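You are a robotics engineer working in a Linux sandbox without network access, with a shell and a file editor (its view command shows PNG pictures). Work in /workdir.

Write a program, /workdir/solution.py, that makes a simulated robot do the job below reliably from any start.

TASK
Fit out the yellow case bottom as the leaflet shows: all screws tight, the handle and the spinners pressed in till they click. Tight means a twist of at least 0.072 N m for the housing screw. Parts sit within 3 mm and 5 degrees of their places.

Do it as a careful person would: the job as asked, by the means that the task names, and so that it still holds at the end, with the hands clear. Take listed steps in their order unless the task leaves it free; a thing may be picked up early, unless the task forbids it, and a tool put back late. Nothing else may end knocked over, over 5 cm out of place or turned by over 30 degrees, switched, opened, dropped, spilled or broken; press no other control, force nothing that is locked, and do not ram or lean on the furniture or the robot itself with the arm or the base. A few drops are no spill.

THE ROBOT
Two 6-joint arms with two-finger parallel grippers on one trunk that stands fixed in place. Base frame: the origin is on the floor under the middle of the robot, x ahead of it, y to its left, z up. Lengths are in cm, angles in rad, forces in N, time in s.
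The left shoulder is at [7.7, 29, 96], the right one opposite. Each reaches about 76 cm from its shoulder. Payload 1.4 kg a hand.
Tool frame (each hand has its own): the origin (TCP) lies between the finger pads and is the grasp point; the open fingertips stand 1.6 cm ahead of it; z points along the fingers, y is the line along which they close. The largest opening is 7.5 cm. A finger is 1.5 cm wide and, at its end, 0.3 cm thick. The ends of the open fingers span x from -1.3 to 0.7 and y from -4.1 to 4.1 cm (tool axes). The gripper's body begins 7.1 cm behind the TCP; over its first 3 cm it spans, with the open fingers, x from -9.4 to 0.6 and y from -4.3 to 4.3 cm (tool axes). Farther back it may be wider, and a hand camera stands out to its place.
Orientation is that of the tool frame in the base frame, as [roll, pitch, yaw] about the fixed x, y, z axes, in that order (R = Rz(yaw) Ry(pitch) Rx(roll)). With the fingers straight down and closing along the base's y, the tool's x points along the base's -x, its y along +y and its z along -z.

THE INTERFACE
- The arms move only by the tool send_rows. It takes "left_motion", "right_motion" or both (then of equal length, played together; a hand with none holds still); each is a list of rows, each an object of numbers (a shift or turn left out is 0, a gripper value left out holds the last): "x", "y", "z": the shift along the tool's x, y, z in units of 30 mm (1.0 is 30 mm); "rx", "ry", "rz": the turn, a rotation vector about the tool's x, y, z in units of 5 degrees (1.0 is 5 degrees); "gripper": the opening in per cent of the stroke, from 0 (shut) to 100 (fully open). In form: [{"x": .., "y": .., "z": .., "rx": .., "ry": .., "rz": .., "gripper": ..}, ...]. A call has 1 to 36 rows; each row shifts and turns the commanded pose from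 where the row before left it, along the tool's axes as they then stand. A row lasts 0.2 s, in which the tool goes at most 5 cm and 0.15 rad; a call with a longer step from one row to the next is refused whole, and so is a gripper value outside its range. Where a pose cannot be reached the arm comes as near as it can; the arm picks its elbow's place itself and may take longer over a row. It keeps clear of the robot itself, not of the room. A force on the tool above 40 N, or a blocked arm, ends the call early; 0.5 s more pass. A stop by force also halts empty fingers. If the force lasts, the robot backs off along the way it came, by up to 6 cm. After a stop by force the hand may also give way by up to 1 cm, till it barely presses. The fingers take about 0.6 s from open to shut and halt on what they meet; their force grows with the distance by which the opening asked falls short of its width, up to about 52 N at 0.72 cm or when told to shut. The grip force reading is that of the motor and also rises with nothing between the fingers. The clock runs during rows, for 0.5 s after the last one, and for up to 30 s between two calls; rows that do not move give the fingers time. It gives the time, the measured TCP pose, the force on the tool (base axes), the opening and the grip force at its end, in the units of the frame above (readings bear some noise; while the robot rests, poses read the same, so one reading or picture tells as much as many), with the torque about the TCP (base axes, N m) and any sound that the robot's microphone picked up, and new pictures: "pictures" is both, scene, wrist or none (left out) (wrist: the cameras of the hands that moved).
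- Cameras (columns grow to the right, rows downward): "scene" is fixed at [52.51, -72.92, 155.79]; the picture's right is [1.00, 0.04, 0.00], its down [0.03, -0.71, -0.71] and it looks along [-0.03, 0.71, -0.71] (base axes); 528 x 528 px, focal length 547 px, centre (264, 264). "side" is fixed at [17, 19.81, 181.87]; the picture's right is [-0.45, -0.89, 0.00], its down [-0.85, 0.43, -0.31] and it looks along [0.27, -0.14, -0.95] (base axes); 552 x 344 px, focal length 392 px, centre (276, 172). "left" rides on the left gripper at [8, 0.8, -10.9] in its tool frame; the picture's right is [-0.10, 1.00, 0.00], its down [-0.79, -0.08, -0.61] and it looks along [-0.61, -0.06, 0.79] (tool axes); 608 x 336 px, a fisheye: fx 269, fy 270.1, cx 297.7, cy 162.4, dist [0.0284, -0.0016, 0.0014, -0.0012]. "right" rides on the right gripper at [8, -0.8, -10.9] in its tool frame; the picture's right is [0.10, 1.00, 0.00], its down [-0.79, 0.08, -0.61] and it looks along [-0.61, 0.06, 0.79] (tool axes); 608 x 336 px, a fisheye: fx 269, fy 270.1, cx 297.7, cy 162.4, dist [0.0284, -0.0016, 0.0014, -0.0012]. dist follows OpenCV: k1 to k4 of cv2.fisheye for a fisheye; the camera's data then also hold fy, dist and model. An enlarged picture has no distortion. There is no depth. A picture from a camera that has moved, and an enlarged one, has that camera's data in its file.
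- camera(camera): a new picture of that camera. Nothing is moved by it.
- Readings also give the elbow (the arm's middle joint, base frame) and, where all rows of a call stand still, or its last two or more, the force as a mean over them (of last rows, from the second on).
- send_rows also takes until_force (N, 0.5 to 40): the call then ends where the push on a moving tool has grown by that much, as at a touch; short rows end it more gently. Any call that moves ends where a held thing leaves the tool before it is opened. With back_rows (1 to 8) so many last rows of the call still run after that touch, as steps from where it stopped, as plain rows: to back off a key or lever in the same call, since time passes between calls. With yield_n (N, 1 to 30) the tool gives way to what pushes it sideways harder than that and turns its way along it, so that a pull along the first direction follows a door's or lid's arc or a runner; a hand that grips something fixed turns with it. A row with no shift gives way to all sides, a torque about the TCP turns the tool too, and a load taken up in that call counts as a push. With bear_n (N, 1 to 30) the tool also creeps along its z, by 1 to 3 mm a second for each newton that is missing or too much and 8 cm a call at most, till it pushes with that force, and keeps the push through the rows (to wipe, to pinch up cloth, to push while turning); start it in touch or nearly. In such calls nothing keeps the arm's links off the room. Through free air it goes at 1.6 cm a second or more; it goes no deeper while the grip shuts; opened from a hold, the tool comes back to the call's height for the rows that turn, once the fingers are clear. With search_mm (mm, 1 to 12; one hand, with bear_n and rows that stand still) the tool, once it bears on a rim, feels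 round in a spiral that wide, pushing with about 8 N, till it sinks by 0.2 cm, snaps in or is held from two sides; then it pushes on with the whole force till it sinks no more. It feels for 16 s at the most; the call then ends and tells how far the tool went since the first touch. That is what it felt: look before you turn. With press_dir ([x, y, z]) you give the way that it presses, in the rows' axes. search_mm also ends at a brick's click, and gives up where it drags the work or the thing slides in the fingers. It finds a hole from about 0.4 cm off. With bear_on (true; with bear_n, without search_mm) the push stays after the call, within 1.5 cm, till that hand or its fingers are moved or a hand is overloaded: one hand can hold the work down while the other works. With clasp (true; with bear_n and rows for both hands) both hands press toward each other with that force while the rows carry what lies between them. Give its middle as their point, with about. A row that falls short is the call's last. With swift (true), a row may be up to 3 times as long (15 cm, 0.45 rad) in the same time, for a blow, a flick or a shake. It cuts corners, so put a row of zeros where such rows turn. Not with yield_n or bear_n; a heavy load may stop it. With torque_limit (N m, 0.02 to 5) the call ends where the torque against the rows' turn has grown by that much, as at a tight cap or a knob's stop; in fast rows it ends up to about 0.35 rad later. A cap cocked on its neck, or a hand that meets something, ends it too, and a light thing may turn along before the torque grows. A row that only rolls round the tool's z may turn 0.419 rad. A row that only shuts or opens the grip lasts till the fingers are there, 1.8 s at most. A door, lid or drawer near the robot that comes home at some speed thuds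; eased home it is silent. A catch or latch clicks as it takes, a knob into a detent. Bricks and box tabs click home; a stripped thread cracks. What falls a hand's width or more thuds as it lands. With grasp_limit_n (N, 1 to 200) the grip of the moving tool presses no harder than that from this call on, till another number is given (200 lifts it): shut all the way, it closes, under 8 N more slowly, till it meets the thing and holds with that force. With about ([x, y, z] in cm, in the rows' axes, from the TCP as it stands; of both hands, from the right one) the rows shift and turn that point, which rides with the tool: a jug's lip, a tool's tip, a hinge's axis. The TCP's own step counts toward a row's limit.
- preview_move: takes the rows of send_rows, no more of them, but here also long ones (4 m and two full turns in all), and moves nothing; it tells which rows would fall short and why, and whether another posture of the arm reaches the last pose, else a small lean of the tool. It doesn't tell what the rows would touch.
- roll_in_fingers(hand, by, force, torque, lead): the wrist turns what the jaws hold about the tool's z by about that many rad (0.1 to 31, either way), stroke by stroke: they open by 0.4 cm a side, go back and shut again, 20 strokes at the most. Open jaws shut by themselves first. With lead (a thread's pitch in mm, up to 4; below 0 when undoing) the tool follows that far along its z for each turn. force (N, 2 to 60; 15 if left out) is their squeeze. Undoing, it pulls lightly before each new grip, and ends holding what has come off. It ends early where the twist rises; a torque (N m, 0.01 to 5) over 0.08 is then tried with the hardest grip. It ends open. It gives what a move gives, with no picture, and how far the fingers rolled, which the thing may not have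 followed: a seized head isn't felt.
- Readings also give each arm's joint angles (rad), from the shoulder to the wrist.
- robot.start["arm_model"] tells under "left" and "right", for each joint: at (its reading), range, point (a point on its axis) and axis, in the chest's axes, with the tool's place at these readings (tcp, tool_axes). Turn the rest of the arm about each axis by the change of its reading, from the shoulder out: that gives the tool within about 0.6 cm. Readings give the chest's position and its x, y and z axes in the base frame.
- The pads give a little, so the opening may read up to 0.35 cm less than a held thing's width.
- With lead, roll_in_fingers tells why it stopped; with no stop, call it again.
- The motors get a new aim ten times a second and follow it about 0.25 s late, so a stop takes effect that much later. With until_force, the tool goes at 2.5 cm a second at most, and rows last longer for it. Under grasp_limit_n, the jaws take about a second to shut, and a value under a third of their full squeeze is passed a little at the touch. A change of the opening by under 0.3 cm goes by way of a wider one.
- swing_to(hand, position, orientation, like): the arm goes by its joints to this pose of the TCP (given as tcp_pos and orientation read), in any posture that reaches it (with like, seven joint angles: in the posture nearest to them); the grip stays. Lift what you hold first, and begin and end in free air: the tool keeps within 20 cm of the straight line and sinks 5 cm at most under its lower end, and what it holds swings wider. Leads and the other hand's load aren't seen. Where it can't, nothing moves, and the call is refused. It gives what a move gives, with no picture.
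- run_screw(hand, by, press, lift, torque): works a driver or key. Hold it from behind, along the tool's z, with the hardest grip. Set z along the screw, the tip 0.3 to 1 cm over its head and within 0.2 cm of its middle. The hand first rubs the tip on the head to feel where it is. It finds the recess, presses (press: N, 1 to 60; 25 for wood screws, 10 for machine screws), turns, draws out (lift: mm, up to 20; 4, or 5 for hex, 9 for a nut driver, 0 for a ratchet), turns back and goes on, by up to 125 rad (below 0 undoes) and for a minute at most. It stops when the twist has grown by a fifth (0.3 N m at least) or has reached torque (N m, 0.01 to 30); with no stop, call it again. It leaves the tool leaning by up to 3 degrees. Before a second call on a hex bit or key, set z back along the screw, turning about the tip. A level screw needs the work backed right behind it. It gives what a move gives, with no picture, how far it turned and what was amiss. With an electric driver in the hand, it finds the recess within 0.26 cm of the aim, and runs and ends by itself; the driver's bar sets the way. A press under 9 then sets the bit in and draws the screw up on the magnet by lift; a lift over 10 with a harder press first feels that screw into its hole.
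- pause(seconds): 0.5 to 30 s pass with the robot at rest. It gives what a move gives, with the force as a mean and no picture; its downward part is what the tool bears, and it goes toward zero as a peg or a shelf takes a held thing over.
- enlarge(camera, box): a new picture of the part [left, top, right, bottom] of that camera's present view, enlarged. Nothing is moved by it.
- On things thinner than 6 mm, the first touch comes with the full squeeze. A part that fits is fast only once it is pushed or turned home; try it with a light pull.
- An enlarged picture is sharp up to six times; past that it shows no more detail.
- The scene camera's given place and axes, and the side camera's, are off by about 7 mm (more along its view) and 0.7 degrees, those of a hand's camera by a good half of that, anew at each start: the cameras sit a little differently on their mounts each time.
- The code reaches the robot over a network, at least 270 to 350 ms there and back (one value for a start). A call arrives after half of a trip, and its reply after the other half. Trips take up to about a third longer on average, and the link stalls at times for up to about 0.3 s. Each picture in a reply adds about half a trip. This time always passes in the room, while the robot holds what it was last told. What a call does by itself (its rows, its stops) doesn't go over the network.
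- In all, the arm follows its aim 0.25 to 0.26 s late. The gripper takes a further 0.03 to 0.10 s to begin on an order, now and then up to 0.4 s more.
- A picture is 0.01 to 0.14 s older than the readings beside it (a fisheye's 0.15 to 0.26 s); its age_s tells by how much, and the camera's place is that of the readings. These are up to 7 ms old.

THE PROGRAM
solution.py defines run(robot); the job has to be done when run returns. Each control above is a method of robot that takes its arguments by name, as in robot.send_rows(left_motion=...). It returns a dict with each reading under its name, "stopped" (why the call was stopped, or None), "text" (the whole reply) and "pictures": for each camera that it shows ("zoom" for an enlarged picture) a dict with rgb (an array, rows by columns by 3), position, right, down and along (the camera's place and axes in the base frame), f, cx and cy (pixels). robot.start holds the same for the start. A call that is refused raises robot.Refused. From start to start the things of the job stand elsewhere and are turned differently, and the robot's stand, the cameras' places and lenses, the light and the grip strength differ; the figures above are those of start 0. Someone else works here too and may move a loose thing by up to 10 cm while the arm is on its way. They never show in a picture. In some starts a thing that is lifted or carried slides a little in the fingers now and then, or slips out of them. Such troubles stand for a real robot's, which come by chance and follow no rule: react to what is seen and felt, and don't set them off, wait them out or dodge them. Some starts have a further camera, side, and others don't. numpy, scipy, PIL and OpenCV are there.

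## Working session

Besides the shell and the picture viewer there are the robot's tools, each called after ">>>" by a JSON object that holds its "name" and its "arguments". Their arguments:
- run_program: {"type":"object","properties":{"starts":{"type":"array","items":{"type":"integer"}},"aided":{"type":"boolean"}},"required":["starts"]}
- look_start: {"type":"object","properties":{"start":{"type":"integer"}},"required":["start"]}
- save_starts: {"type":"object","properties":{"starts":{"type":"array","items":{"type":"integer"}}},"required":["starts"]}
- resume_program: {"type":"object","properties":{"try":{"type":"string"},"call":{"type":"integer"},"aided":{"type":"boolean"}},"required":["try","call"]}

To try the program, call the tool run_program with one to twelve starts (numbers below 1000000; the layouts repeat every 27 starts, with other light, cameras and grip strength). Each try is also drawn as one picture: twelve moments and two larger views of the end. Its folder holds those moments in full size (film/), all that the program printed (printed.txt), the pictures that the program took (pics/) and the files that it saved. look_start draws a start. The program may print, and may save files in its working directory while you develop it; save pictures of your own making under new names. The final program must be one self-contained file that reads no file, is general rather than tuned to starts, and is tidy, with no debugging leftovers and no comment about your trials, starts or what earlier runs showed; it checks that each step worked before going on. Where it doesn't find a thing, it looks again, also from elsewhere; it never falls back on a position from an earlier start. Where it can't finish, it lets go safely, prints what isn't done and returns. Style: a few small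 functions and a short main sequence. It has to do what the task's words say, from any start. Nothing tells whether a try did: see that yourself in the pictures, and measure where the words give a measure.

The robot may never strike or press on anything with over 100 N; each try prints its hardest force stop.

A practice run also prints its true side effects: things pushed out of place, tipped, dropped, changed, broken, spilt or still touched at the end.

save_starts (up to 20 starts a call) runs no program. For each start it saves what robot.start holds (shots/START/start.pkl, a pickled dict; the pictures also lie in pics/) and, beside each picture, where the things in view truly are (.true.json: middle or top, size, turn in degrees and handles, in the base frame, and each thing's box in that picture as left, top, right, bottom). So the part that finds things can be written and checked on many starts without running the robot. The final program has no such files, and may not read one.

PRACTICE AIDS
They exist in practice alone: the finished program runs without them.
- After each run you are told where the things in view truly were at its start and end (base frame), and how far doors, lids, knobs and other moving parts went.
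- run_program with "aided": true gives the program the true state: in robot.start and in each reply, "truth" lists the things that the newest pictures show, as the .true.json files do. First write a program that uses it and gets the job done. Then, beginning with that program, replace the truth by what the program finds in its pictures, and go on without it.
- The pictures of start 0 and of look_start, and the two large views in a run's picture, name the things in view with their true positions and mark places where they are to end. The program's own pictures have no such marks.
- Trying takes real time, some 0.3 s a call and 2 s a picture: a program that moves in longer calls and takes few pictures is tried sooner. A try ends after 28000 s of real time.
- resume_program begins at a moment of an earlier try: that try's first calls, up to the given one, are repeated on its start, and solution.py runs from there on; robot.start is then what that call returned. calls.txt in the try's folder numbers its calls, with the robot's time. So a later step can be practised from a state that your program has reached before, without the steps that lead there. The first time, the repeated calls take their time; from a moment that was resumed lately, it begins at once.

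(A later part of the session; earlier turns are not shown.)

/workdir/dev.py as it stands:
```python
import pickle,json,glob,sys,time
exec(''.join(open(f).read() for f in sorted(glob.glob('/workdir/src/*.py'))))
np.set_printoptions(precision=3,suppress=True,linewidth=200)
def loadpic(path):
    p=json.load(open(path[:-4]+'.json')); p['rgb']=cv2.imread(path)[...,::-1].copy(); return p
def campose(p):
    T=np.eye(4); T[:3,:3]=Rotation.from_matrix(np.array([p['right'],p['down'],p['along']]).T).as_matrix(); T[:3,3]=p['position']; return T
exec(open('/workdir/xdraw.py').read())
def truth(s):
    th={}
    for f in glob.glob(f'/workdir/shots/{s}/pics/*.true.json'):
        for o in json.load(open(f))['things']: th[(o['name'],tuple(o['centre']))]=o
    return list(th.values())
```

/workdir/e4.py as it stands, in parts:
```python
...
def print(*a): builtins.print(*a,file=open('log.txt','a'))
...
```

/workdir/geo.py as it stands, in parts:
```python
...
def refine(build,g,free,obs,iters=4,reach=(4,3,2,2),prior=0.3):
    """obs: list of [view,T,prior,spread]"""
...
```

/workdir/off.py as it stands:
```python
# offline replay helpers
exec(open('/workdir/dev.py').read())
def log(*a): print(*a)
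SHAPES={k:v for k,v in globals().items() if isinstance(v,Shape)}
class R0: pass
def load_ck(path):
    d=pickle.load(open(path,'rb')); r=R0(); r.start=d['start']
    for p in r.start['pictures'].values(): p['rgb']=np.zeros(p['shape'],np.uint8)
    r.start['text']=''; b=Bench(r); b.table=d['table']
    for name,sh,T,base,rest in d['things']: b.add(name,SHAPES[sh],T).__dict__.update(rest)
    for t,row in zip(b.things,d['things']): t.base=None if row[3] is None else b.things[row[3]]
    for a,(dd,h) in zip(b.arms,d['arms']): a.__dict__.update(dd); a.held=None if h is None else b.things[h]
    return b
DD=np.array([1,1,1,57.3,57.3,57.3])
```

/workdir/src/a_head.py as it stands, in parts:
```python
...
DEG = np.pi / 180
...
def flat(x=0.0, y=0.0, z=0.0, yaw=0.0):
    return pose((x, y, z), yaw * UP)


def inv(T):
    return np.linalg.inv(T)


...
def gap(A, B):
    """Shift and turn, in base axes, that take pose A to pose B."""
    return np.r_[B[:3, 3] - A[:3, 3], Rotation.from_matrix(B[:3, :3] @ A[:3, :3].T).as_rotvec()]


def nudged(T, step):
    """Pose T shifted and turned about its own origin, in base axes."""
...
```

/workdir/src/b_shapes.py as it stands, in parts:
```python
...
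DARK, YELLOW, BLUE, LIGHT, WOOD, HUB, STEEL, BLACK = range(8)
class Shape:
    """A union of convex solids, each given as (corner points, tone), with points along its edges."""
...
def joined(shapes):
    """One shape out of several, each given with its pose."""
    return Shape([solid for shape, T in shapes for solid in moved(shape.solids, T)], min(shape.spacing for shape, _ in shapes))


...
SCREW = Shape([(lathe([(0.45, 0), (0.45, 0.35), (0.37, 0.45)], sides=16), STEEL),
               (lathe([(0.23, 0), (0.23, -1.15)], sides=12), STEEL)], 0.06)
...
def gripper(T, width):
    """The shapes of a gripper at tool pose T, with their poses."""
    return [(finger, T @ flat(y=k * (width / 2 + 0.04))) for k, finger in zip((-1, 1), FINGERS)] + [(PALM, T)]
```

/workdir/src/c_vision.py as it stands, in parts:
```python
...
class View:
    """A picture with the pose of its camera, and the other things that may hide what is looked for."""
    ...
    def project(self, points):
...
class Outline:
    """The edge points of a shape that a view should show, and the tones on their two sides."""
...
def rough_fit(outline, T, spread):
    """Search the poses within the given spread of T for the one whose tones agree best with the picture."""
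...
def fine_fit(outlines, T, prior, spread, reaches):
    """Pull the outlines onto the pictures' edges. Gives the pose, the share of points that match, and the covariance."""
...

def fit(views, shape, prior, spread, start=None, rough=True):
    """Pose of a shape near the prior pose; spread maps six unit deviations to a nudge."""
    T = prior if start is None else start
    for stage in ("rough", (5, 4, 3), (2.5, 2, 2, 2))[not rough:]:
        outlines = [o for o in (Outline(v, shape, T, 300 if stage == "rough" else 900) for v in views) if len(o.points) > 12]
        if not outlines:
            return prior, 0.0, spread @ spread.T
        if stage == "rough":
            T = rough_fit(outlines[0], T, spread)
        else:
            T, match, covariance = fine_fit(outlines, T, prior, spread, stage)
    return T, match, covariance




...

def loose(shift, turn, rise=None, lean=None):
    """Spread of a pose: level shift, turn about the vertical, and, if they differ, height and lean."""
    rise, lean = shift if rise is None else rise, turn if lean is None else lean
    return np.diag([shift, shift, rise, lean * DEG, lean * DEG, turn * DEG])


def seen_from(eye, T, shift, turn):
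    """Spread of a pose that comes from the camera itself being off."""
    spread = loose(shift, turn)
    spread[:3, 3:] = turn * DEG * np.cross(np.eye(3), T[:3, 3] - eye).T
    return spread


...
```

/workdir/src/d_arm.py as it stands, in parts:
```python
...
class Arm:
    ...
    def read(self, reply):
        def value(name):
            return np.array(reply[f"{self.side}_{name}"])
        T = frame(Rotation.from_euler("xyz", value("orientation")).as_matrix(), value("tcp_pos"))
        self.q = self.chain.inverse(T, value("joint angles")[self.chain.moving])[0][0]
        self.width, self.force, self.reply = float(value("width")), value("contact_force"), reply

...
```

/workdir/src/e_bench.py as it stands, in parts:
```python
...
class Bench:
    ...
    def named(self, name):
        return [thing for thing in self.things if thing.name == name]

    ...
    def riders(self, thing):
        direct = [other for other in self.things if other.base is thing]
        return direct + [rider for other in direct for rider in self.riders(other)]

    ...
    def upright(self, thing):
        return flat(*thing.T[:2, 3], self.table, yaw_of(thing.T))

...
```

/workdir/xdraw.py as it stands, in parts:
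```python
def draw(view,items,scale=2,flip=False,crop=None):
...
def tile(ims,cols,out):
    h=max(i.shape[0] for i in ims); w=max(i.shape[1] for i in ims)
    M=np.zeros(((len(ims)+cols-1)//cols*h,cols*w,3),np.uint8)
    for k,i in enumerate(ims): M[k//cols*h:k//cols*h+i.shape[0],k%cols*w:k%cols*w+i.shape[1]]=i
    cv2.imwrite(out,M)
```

View /workdir/pics/m.png

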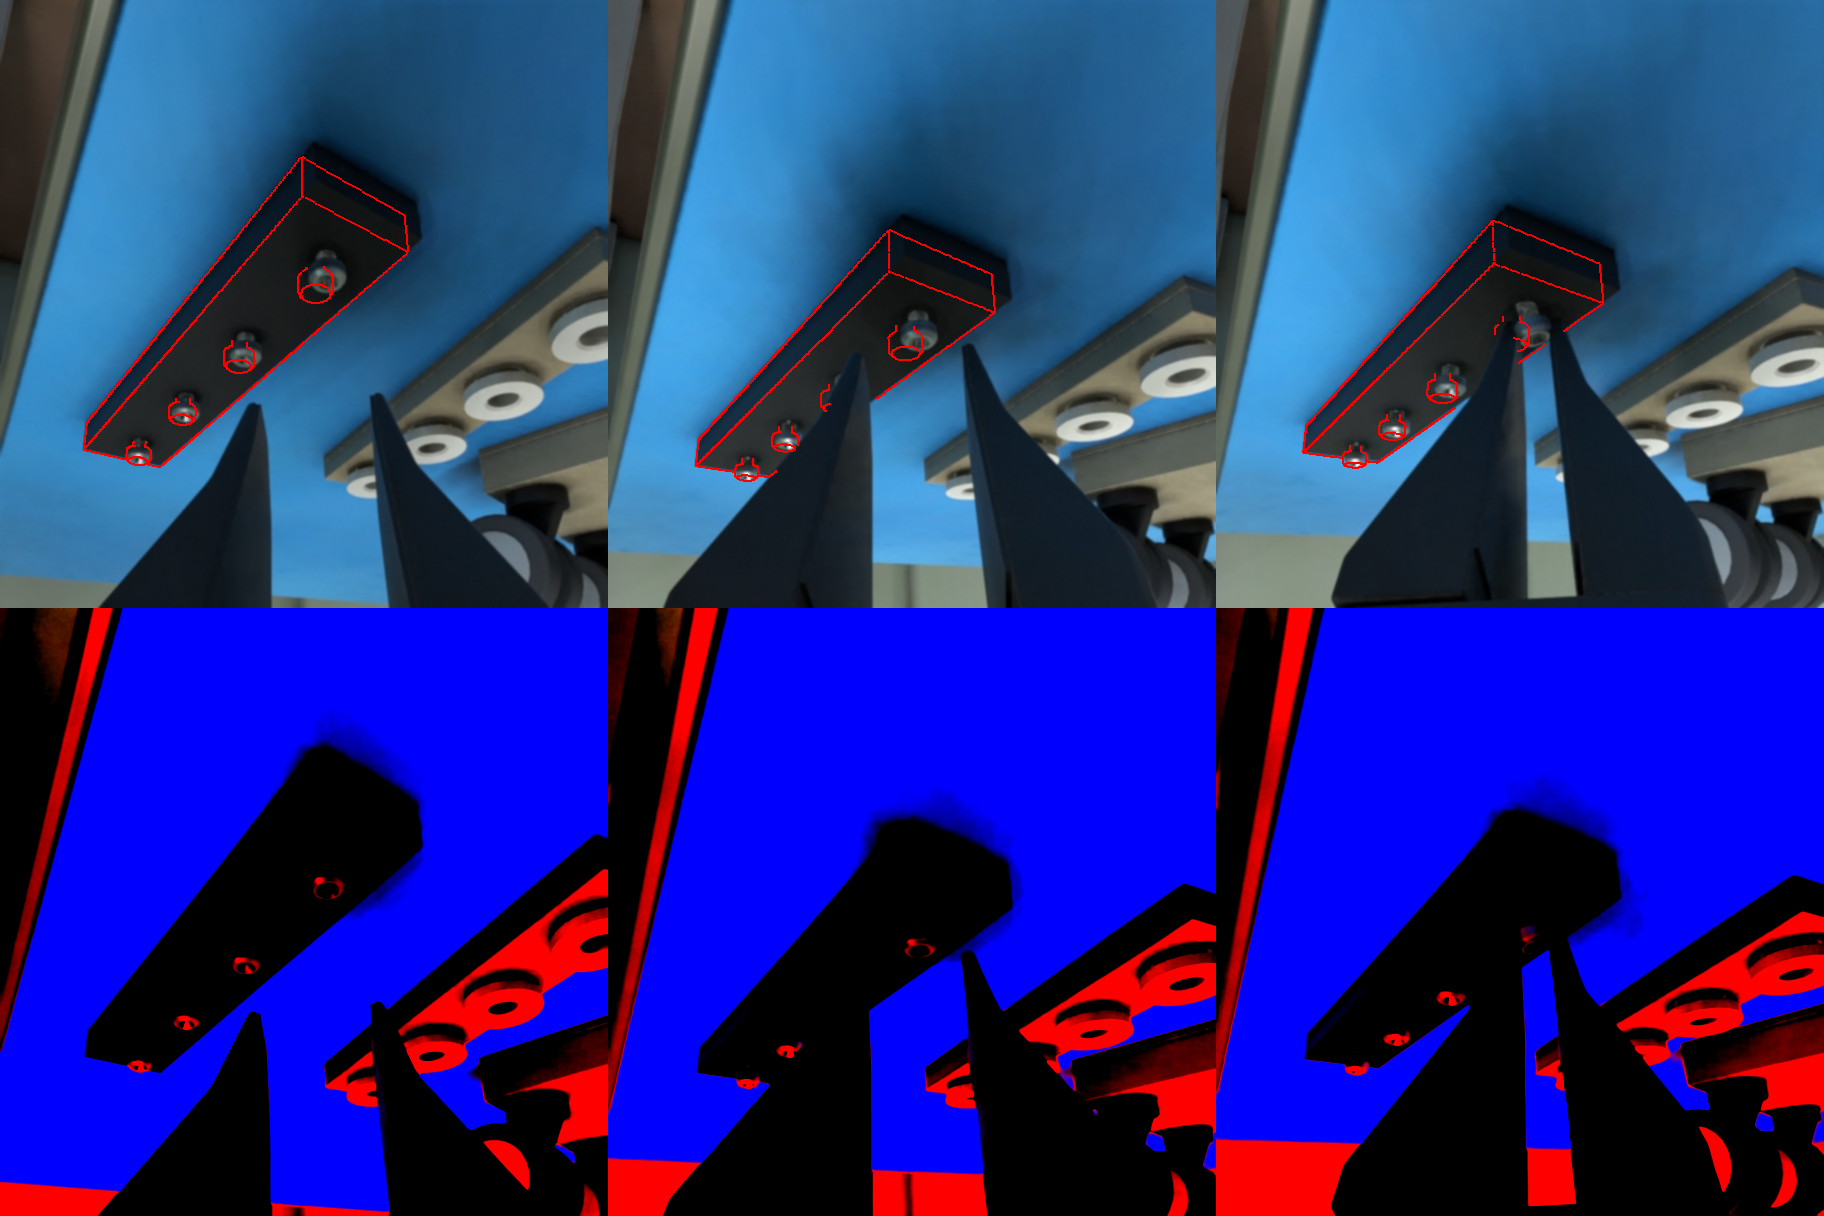

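```bash
cd /workdir; cat > t23.py <<'EOF'
exec(open('off.py').read())
b=load_ck('runs/013_start13/ck_housing3.pkl'); arm=b.left
rack=b.named('screw rack')[0]
whole=joined([(o.shape,inv(rack.T)@o.T) for o in [rack]+b.riders(rack)])
ims=[]
for n in (140,143):
    p,cam,P,w=pickle.load(open(f'/tmp/v{n}.pkl','rb')); v=View(p,cam,gripper(P,w))
    prior=b.upright(rack); sp=loose(.5,2,.3,.4); rng=np.random.default_rng(0); res=[]
    o=Outline(v,whole,prior,300); T=rough_fit(o,prior,sp); print('rough',gap(prior,T)*DD, len(o.points),(o.tones[0]!=o.tones[1]).sum())
    for k in range(30):
        r=fit([v],whole,prior,sp,nudged(prior,sp@rng.standard_normal(6)),rough=k%2); res.append((r[1],r[0],k%2))
    res.sort(key=lambda r:-r[0])
    for r in res[:12]: print(n,round(r[0],2),r[2],gap(prior,r[1])*DD)
    ims+=[draw(v,[(whole,res[0][1])],1),draw(v,[(whole,prior)],1)]
tile(ims,2,'pics/m.png')
EOF
python3 t23.py
```

```text
rough [ 0.447 -0.593  0.258  0.611  0.034  0.328] 300 207
140 0.83 1 [ 0.415 -0.063  0.389 -0.71  -0.151 -0.613]
140 0.73 1 [ 0.442 -0.216  0.337 -0.598 -0.408 -0.518]
140 0.72 1 [ 0.448 -0.271  0.322 -0.519 -0.503 -0.46 ]
140 0.72 1 [ 0.448 -0.281  0.322 -0.494 -0.5   -0.445]
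140 0.72 1 [ 0.449 -0.278  0.321 -0.502 -0.508 -0.449]
140 0.71 1 [ 0.449 -0.317  0.316 -0.423 -0.536 -0.4  ]
140 0.7 1 [ 0.449 -0.326  0.314 -0.403 -0.547 -0.387]
140 0.69 1 [ 0.45  -0.337  0.312 -0.378 -0.557 -0.37 ]
140 0.68 1 [ 0.451 -0.371  0.306 -0.316 -0.596 -0.328]
140 0.67 0 [ 0.45  -0.419  0.302 -0.204 -0.618 -0.257]
140 0.65 1 [ 0.45  -0.578  0.283  0.148 -0.7   -0.049]
140 0.64 1 [ 0.45  -0.609  0.278  0.222 -0.715 -0.006]
rough [ 0.526 -0.606  0.31   0.503 -0.187  0.651] 300 200
143 0.8 1 [ 0.509 -0.021  0.398 -0.727 -0.372 -0.456]
143 0.8 1 [ 0.509 -0.021  0.398 -0.727 -0.373 -0.455]
143 0.79 1 [ 0.51  -0.023  0.397 -0.726 -0.374 -0.458]
143 0.68 1 [ 0.532 -0.23   0.35  -0.555 -0.552 -0.341]
143 0.68 1 [ 0.531 -0.225  0.352 -0.567 -0.549 -0.35 ]
143 0.66 1 [ 0.535 -0.368  0.33  -0.34  -0.574 -0.195]
143 0.66 1 [ 0.535 -0.368  0.33  -0.339 -0.576 -0.194]
143 0.65 1 [ 0.536 -0.401  0.324 -0.281 -0.578 -0.156]
143 0.64 1 [ 0.537 -0.547  0.307 -0.055 -0.594  0.002]
143 0.63 1 [ 0.536 -0.533  0.309 -0.076 -0.593 -0.012]
143 0.62 1 [ 0.538 -0.656  0.292  0.127 -0.593  0.125]
143 0.62 0 [ 0.538 -0.657  0.292  0.125 -0.592  0.123]
```

View /workdir/pics/m.png

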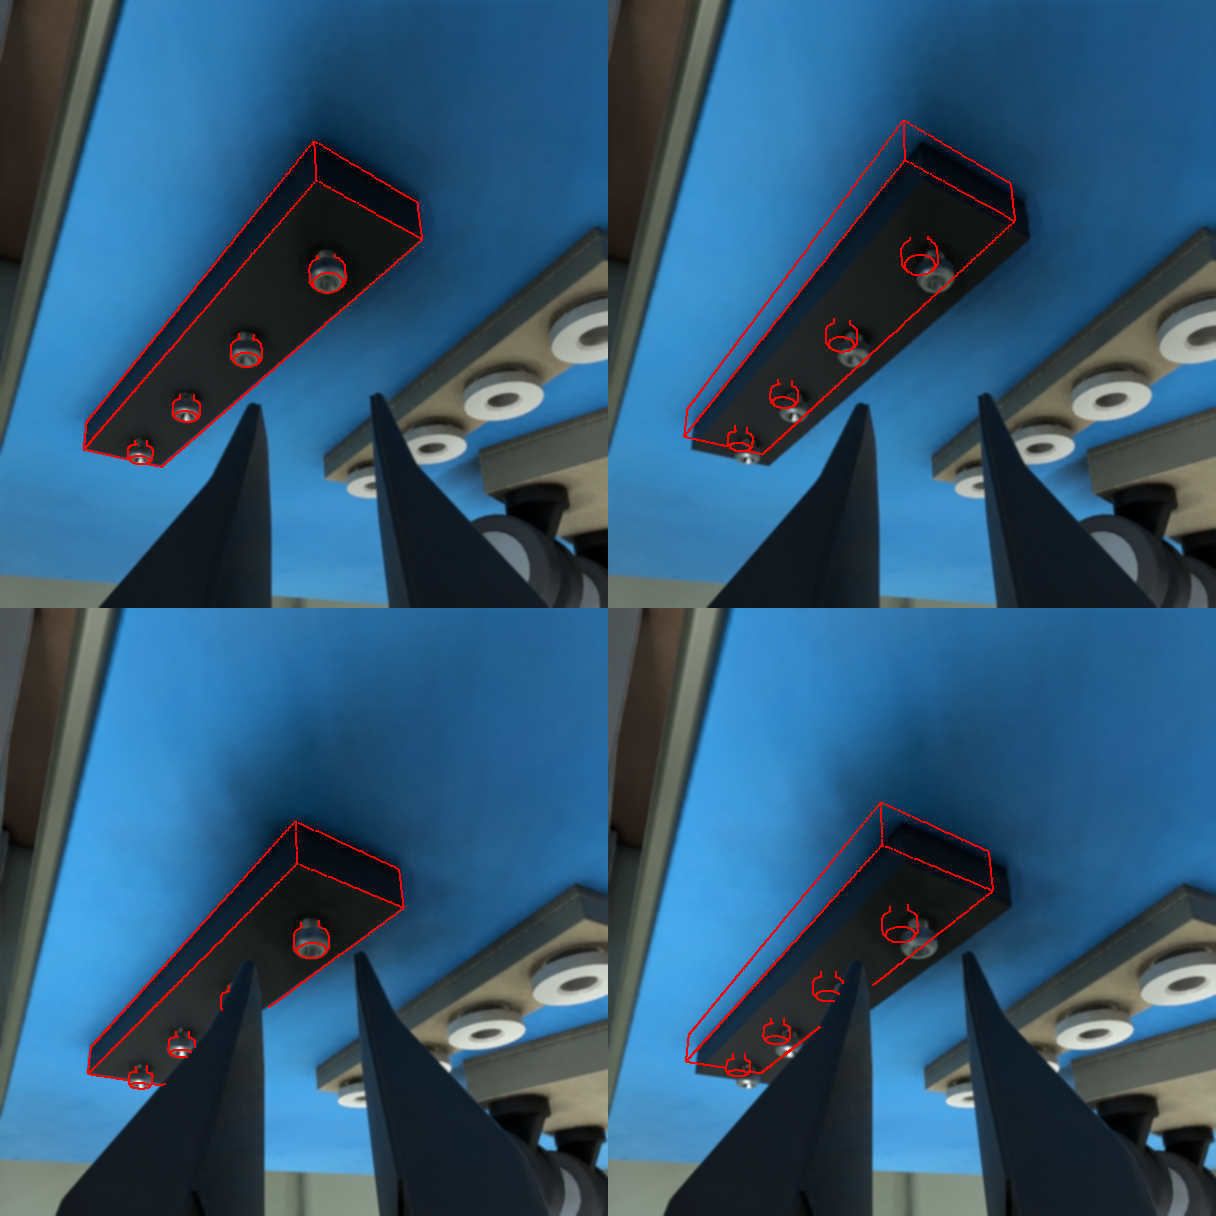

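```bash
cd /workdir; python3 - <<'EOF'
import cv2,numpy as np
ims=[]
for n in (149,151,152,158,162,167):
    i=cv2.imread(f'runs/018_start13/pics/{n}_zoom.png')[::-1,::-1].astype(np.float32)/255
    i=(i**0.55*255).astype(np.uint8).copy(); cv2.putText(i,str(n),(5,20),0,0.7,(0,255,255),2); ims.append(cv2.resize(i,(560,560)))
cv2.imwrite('pics/m.png',np.vstack([np.hstack(ims[:3]),np.hstack(ims[3:])]))
EOF
```

```text
(no output)
```

View /workdir/pics/m.png

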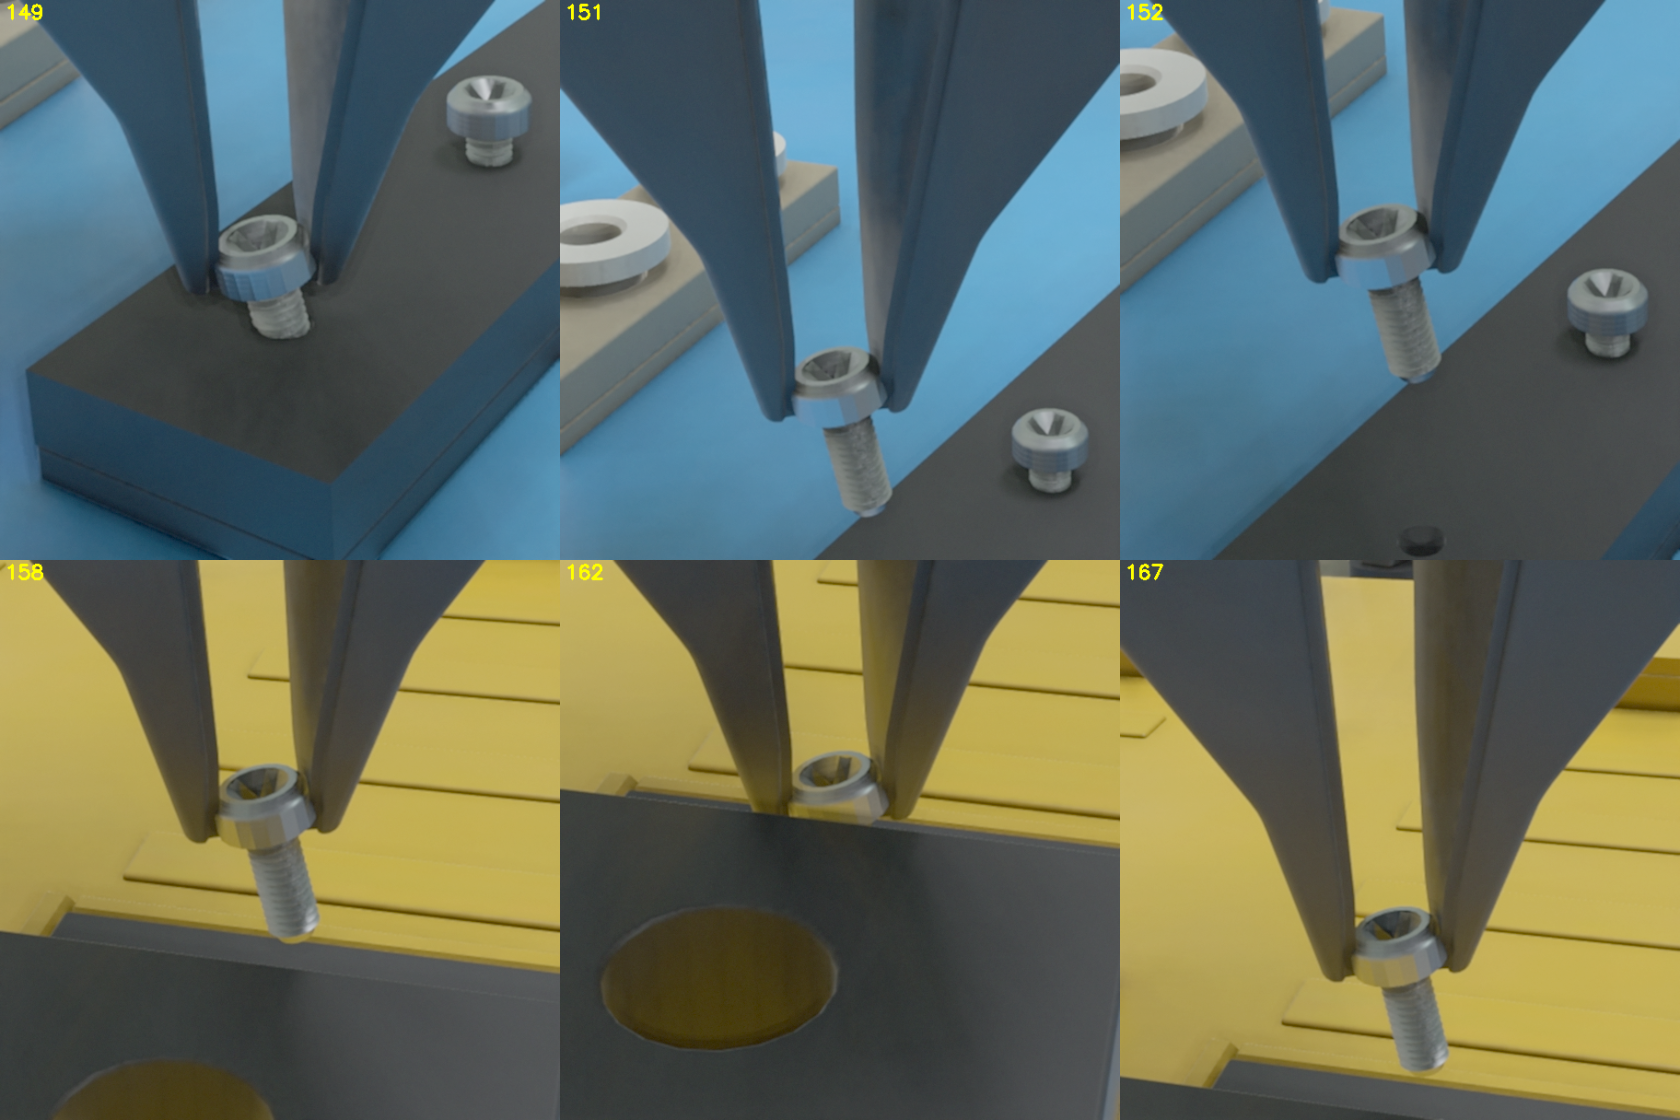

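```bash
cd /workdir; python3 - <<'EOF'
s=open('src/c_vision.py').read()
a=s.index('def fit(views'); b=s.index('def loose(')
s=s[:a]+'''def fit(views, shape, prior, spread, start=None, first="rough"):
    """Pose of a shape near the prior pose; spread maps six unit deviations to a nudge."""
    T = prior if start is None else start
    for stage in (first, (5, 4, 3), (2.5, 2, 2, 2)):
        outlines = [o for o in (Outline(v, shape, T, 300 if stage is first else 900) for v in views) if len(o.points) > 12]
        if not outlines:
            return prior, 0.0, spread @ spread.T
        if stage == "rough":
            T = rough_fit(outlines[0], T, spread)
        else:
            T, match, covariance = fine_fit(outlines, T, prior, spread, stage)
    return T, match, covariance


def best_fit(views, shape, prior, spread, enough=0.8, tries=6):
    """Like fit, but from further first guesses for as long as the outline matches poorly."""
    best, draws = fit(views, shape, prior, spread), np.random.default_rng(1)
    for k in range(tries):
        if best[1] < enough:
            vague = spread @ np.linalg.eigh(inv(spread) @ best[2] @ inv(spread).T)[1][:, -1]
            start, first = [(prior, (16, 12, 9, 7)), (nudged(best[0], 0.7 * vague), (12, 9, 7)), (nudged(best[0], -0.7 * vague), (12, 9, 7)),
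                            (nudged(prior, spread @ draws.standard_normal(6) * 0.7), "rough")][min(k, 3)]
            best = max(best, fit(views, shape, prior, spread, start, first), key=lambda found: found[1])
    return best


'''+s[b:]
open('src/c_vision.py','w').write(s)
EOF
cat > t23.py <<'EOF'
exec(open('off.py').read())
b=load_ck('runs/013_start13/ck_housing3.pkl'); arm=b.left
rack=b.named('screw rack')[0]
whole=joined([(o.shape,inv(rack.T)@o.T) for o in [rack]+b.riders(rack)])
ims=[]
_fit=fit
def fit(*a):
    r=_fit(*a); print('    ',round(r[1],2),gap(a[2],r[0])*DD); return r
for n in (140,143,148):
    p,cam,P,w=pickle.load(open(f'/tmp/v{n}.pkl','rb')); v=View(p,cam,gripper(P,w))
    prior=b.upright(rack); sp=loose(.5,2,.3,.4); t=time.time()
    r=best_fit([v],whole,prior,sp); print(n,r[1],time.time()-t)
b=load_ck('runs/018_start13/ck_picked.pkl'); arm=b.left
for n in ('lift','hover'):
    p,cam,P,w=pickle.load(open(f'runs/018_start13/s_{n}.pkl','rb')); v=View(p,cam,gripper(P,w))
    prior=P@arm.grip; sp=np.kron(np.eye(2), P[:3, :3]) @ np.diag([0.15, 0.08, 0.15, 8 * DEG, 8 * DEG, 8 * DEG])
    r=best_fit([v],SCREW,prior,sp); print(n,r[1],(inv(P)@r[0])[:3,2:].T, (inv(P)@prior)[:3,2:].T)
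    u=v.project(r[0][:3,3]); ims.append(draw(v,[(SCREW,r[0])]+gripper(P,w)[:2],3,True,(u[0]-100,u[1]-150,u[0]+100,u[1]+100)))
tile(ims,2,'pics/m.png')
EOF
python3 t23.py
```

```text
     0.64 [ 0.45  -0.566  0.285  0.123 -0.692 -0.063]
     0.26 [-0.008 -0.223  0.008 -0.045 -0.032 -0.201]
     0.83 [ 0.415 -0.063  0.389 -0.71  -0.15  -0.612]
140 0.8288888888888889 0.3681354522705078
     0.62 [ 0.538 -0.655  0.292  0.126 -0.593  0.125]
     0.25 [-0.229  0.046  0.365 -0.482  0.145 -0.298]
     0.62 [ 0.538 -0.656  0.292  0.125 -0.591  0.123]
     0.62 [ 0.538 -0.655  0.292  0.124 -0.587  0.121]
     0.62 [ 0.537 -0.66   0.292  0.126 -0.593  0.124]
     0.62 [ 0.537 -0.66   0.292  0.126 -0.59   0.124]
     0.62 [ 0.538 -0.658  0.292  0.126 -0.591  0.123]
143 0.6233333333333333 0.9878790378570557
     0.63 [ 0.39  -0.602  0.347  0.012 -0.706  0.352]
     0.25 [-0.344  0.033  0.335 -0.355  0.024  0.054]
     0.63 [ 0.386 -0.697  0.343  0.195 -0.737  0.482]
     0.63 [ 0.386 -0.681  0.345  0.173 -0.737  0.465]
     0.63 [ 0.387 -0.699  0.342  0.196 -0.735  0.481]
     0.63 [ 0.386 -0.672  0.346  0.165 -0.732  0.458]
     0.63 [ 0.385 -0.678  0.346  0.175 -0.735  0.465]
148 0.6322222222222222 0.9510481357574463
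     0.33 [-0.02   0.066 -0.022 -5.464  9.025 -0.703]
     0.28 [-0.025 -0.01  -0.066 -0.574 12.381 -1.215]
     0.34 [-0.032  0.032 -0.059 -3.829 12.306  0.527]
     0.34 [-0.03   0.029 -0.06  -3.849 12.299  0.467]
     0.28 [-0.029  0.021 -0.052 -0.842 13.815  0.818]
     0.31 [-0.019  0.062 -0.024 -5.387  9.112  0.392]
     0.3 [-0.017  0.059 -0.026 -5.62   8.82  -3.052]
lift 0.344 [[-0.548  0.209 -0.81 ]
 [ 0.41  -0.131  1.815]] [[-0.499 -0.003 -0.867]
 [ 0.342 -0.123  1.787]]
     0.27 [-0.029  0.002 -0.004 -5.83   5.953  0.795]
     0.36 [-0.018 -0.023 -0.007  2.74  11.378 -2.985]
     0.36 [-0.009  0.01   0.008  3.138 13.149  0.426]
     0.37 [-0.008  0.008  0.007  3.078 13.172  0.322]
     0.3 [-0.053 -0.025  0.023 12.194  4.781 -0.719]
     0.28 [-0.029  0.001 -0.004 -5.826  5.899  0.748]
     0.23 [-0.031  0.018 -0.007 -7.071  5.605  0.464]
hover 0.371900826446281 [[-0.595  0.194 -0.78 ]
 [ 0.348 -0.128  1.776]] [[-0.499 -0.003 -0.867]
 [ 0.342 -0.123  1.787]]
```

View /workdir/pics/m.png

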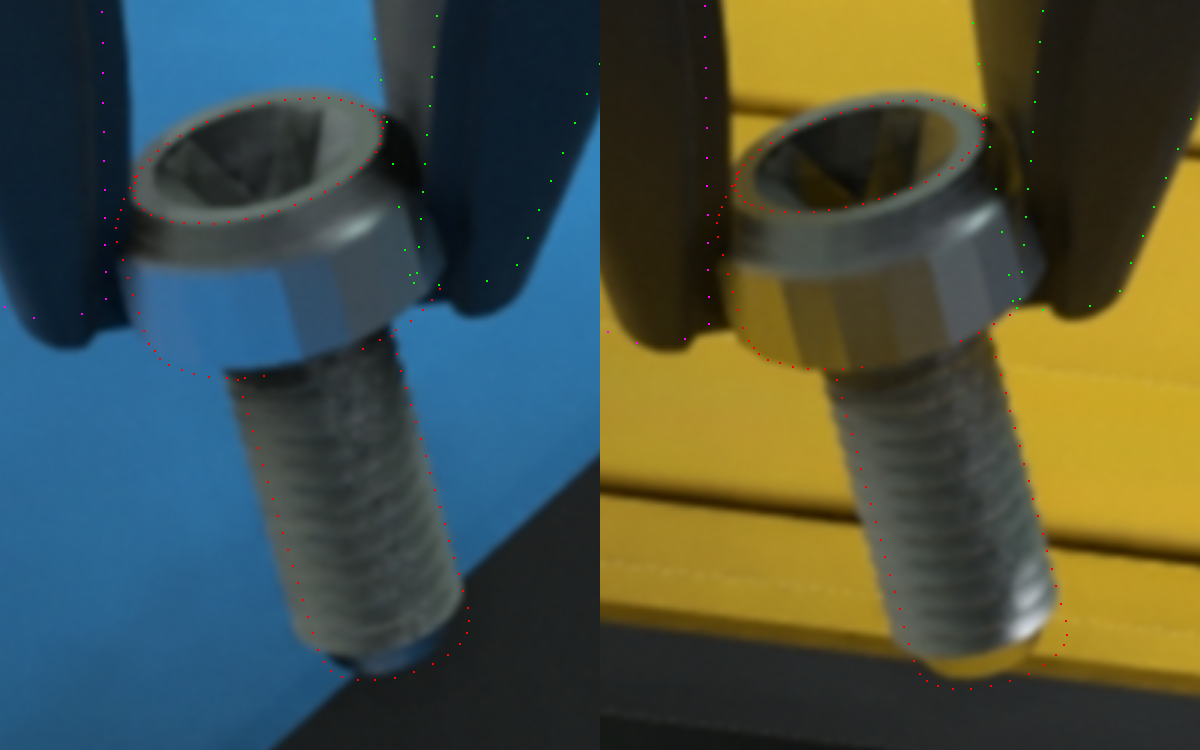

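```bash
cd /workdir; cat geo.py; cat t12.py | head -60; cat runs/018_start13/pics/151_zoom.json; cat start0/pics/000_left.json
```

```text
from dev import *
exec(open('/workdir/models0.py').read())
from scipy.spatial import cKDTree
TABLE=(Shape([(box((30,110),(-70,120),(70,74)),BLUE)],50),np.eye(4))
def handpose(p,h):
    # nominal hand pose from the picture's camera
    return campose(p)@inv(MOUNT[h])
def mounts():
    M={}
    for h in('left','right'):
        st=pickle.load(open('/workdir/shots/0/start.pkl','rb'))
        T=np.eye(4); T[:3,:3]=Rotation.from_euler('xyz',st[h+'_orientation']).as_matrix(); T[:3,3]=st[h+'_tcp_pos']
        M[h]=inv(T)@campose(st['pictures'][h])
    return M
MOUNT=mounts()
def refine(build,g,free,obs,iters=4,reach=(4,3,2,2),prior=0.3):
    """obs: list of [view,T,prior,spread]"""
    g=dict(g); g0=dict(g)
    for it in range(iters):
        sh=Shape(build(g),0.2); alt=[]
        for k in free:
            s2=Shape(build({**g,k:g[k]+0.01}),0.05); alt.append((s2,cKDTree(np.r_[np.c_[s2.points,s2.tangents],np.c_[s2.points,-s2.tangents]])))
        tree=cKDTree(sh.points); n=len(free); Hs=np.eye(n)/prior**2; gs=Hs@np.array([g0[k]-g[k] for k in free]); ms=[]
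        for ob in obs:
            v,T,pr,S=ob; T,m,_=fit([v],sh,pr,S,start=T); ob[1]=T; ms.append(m)
            o=Outline(v,sh,T,2500); pix,rates=o.motion(T); r=reach[min(it,len(reach)-1)]; off,clear=o.offsets(pix,r)
            tan=sh.tangents[tree.query(o.points)[1]]; B=[]
            for s2,tr in alt:
                j=tr.query(np.c_[o.points,tan])[1]%len(s2.points); d=s2.points[j]-o.points; d-=np.sum(d*s2.tangents[j],1)[:,None]*s2.tangents[j]
                d[np.linalg.norm(d,axis=1)>0.03]=0
                B.append(np.sum((v.project(apply(T,o.points+d))-pix)*o.across,1)/0.01)
            B=np.array(B).T; A=np.sum(rates*o.across,2).T; w=clear/(1+(off/(0.7*r))**2)**2
            Haa=np.linalg.inv(S@S.T)+A.T@(w[:,None]*A); Hab=A.T@(w[:,None]*B); ga=np.linalg.inv(S@S.T)@gap(T,pr)+A.T@(w*off)
            Hs+=B.T@(w[:,None]*B)-Hab.T@np.linalg.solve(Haa,Hab); gs+=B.T@(w*off)-Hab.T@np.linalg.solve(Haa,ga)
        d=np.linalg.solve(Hs,gs)
        for k,x in zip(free,d): g[k]+=x
    print({k:round(float(g[k]),3) for k in free},'match',np.round(ms,2))
    return g
def getview(run,n,h=None,width=7.5,extra=()):
    p=loadpic(f'/workdir/runs/{run}/pics/{n}.png'); oth=[TABLE]+list(extra)
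    if h: oth.append((Shape(finger_solids(F,width/2),50),handpose(p,h)))
    return View(p,campose(p),oth)
from t8 import *
F2=dict(x0=0.6,xb0=-0.6,t0=0.24,t1=0.7,z1=-1.0,t2=2.6,z2=-5.3,tip=1.6,rr=0.12,sl=0.83,g2=0.25,g0=0.0,x2=0.6,tb=0.6,tb2=1.5)
def fing(g,half):
    S=[]
    for k in(-1,1):
        xb=lambda z:g['xb0']-g['sl']*(1.6-z)
        lv=[(g['tip'],g['t0'],g['t0'],g['rr']),(g['tip']-g['rr'],g['t0']+0.03,g['t0']+0.03,0),(g['z1'],g['t1'],g['tb'],0)]
        S.append((np.array([(x,k*(half+g['g0']+y),z) for z,t,tb,r in lv for x,tt in((g['x0']-r,t),(xb(z)+r,tb)) for y in(0,tt)]),DARK))
        S.append((np.array([(x,k*(half+g['g0']+y),z) for z,t,tb,gp,xf in[(g['z1'],g['t1'],g['tb'],0,g['x0']),(g['z2'],g['t2'],g['tb2'],g['g2'],g['x2'])] for x,tt in((xf,t),(xb(z),tb)) for y in(gp,tt)]),DARK))
    return S
def obsof(path,h):
    p=loadpic(path); T=handpose(p,h); v=View(p,campose(p)); return [v,T,T,about_eye(T,v.eye,0.35,0.4*DEG)]
if __name__=='__main__':
  obs=[obsof(f'/workdir/shots/{s}/pics/000_{h}.png',h) for s in range(17) for h in('left','right')]
  b=lambda g:fing(g,3.75)
  C=Shape(b(F2))
  for o in obs: o[1]=fit([o[0]],C,o[2],o[3])[0]
  g=refine(b,F2,['t1','z1','t2','sl','g2','xb0','tb','tb2','x2'],obs,6,(5,4,3,2,2),prior=0.2)
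  d=np.array([gap(np.eye(4),inv(o[2])@o[1]) for o in obs]); d[:,3:]/=DEG
  print(d[0::2].mean(0),d[0::2].std(0)); print(d[1::2].mean(0),d[1::2].std(0))
  C=Shape(b(g),0.15); ims=[draw(obs[i][0],[(C,obs[i][1])],2.2,crop=[100,100,500,336]) for i in(0,1,6,9)]
  tile(ims,2,'/tmp/a.png')
{"position": [31.91, -10.13, 85.51], "right": [0.8711, 0.4901, 0.0321], "down": [0.1581, -0.3417, 0.9264], "along": [0.465, -0.8019, -0.3751], "f": 1661.7, "cx": 346.8, "cy": 373.8, "age_s": 0.202}{"position": [22.35, 14.45, 109.36], "right": [0.1033, 0.9946, -0.0113], "down": [0.7874, -0.075, 0.6118], "along": [0.6076, -0.0721, -0.791], "f": 269.0, "cx": 297.7, "cy": 162.4, "fy": 270.1, "dist": [0.0284, -0.0016, 0.0014, -0.0012], "model": "fisheye", "age_s": 0.173}
```

```bash
cd /workdir; cat > t24.py <<'EOF'
exec(open('off.py').read())
from scipy.spatial import cKDTree
src=open('geo.py').read(); exec(src[src.index('def refine'):src.index('def getview')])
F2=dict(x0=0.6,xb0=-0.93,t0=0.24,t1=0.67,z1=-0.98,t2=2.38,z2=-5.3,tip=1.6,rr=0.12,sl=0.7,g2=0.27,g0=0.04,x2=0.6,tb=0.6,tb2=1.9,g1=0.0,ch=0.05,zc=1.1)
def fing(g,half):
    S=[]
    for k in(-1,1):
        xb=lambda z:g['xb0']-g['sl']*(1.6-z)
        def sec(z,inner,t,tb,r=0,x0=g['x0']): return [(x,k*(half+g['g0']+y),z) for x,tt in((x0-r,t),(xb(z)+r,tb)) for y in(inner,tt)]
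        knee=sec(g['z1'],g['g1'],g['t1'],g['tb'])
        S.append((np.array(sec(g['tip'],g['ch']+.04,g['t0']-.03,g['t0']-.03,g['rr'])+sec(g['tip']-g['rr'],g['ch'],g['t0']+.03,g['t0']+.03)+sec(g['zc'],0,.1,.1)+knee),DARK))
        S.append((np.array(knee+sec(g['z2'],g['g2'],g['t2'],g['tb2'],0,g['x2'])),DARK))
    return S
V=[pickle.load(open(f'runs/018_start13/s_{n}.pkl','rb')) for n in('lift','hover','peck0')]+[pickle.load(open('/tmp/v148.pkl','rb'))]
obs=[[View(p,inv(P)@cam),np.eye(4),np.eye(4),seen_from((inv(P)@cam)[:3,3],np.eye(4),0.1,0.4)] for p,cam,P,w in V]
ims=[]
C=Shape(fing(F2,.79/2),.05)
for o in obs:
    o[1],m,_=best_fit([o[0]],C,o[2],o[3]); print(m,gap(np.eye(4),o[1])*DD, gap(np.eye(4),o[1]@flat(.3,0,1.6))[:3])
g=refine(lambda g:fing(g,.79/2),F2,['t0','t1','z1','g0','g1','ch','zc','xb0','tb','t2','g2'],obs,6,(8,6,4,3,2),prior=0.1)
C=Shape(fing(g,.79/2),.03)
for o in obs: print(gap(np.eye(4),o[1])*DD,gap(np.eye(4),o[1]@flat(.3,0,1.6))[:3]); o[0].rgb=255*(o[0].rgb/255)**.6/1.3; ims.append(draw(o[0],[(C,o[1])],1.2,True))
tile(ims,2,'pics/m.png')
EOF
python3 t24.py
```

```text
0.3316062176165803 [ 0.062 -0.025 -0.054  0.013  0.257 -0.157] [ 0.37  -0.026  1.544]
0.39948453608247425 [-0.002 -0.015 -0.027  0.353 -0.079 -0.07 ] [ 0.296 -0.025  1.573]
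0.37027027027027026 [ 0.031  0.004 -0.027  0.292  0.076 -0.139] [ 0.333 -0.004  1.572]
0.5577777777777778 [ 0.019  0.123 -0.234 -0.772 -0.78   0.34 ] [0.297 0.146 1.37 ]
{'t0': 0.278, 't1': 0.781, 'z1': -1.246, 'g0': -0.018, 'g1': 0.095, 'ch': 0.087, 'zc': 0.838, 'xb0': -0.742, 'tb': 0.6, 't2': 2.443, 'g2': 0.324} match [0.67 0.77 0.72 0.62]
[ 0.055 -0.028  0.049 -0.006  0.194 -0.013] [ 0.36  -0.028  1.647]
[ 0.003 -0.023  0.023 -0.023  0.052 -0.079] [ 0.305 -0.022  1.623]
[ 0.031 -0.005  0.024 -0.065  0.063 -0.112] [ 0.333 -0.004  1.624]
[-0.032  0.101 -0.003 -0.598 -0.152 -0.101] [0.264 0.117 1.598]
```

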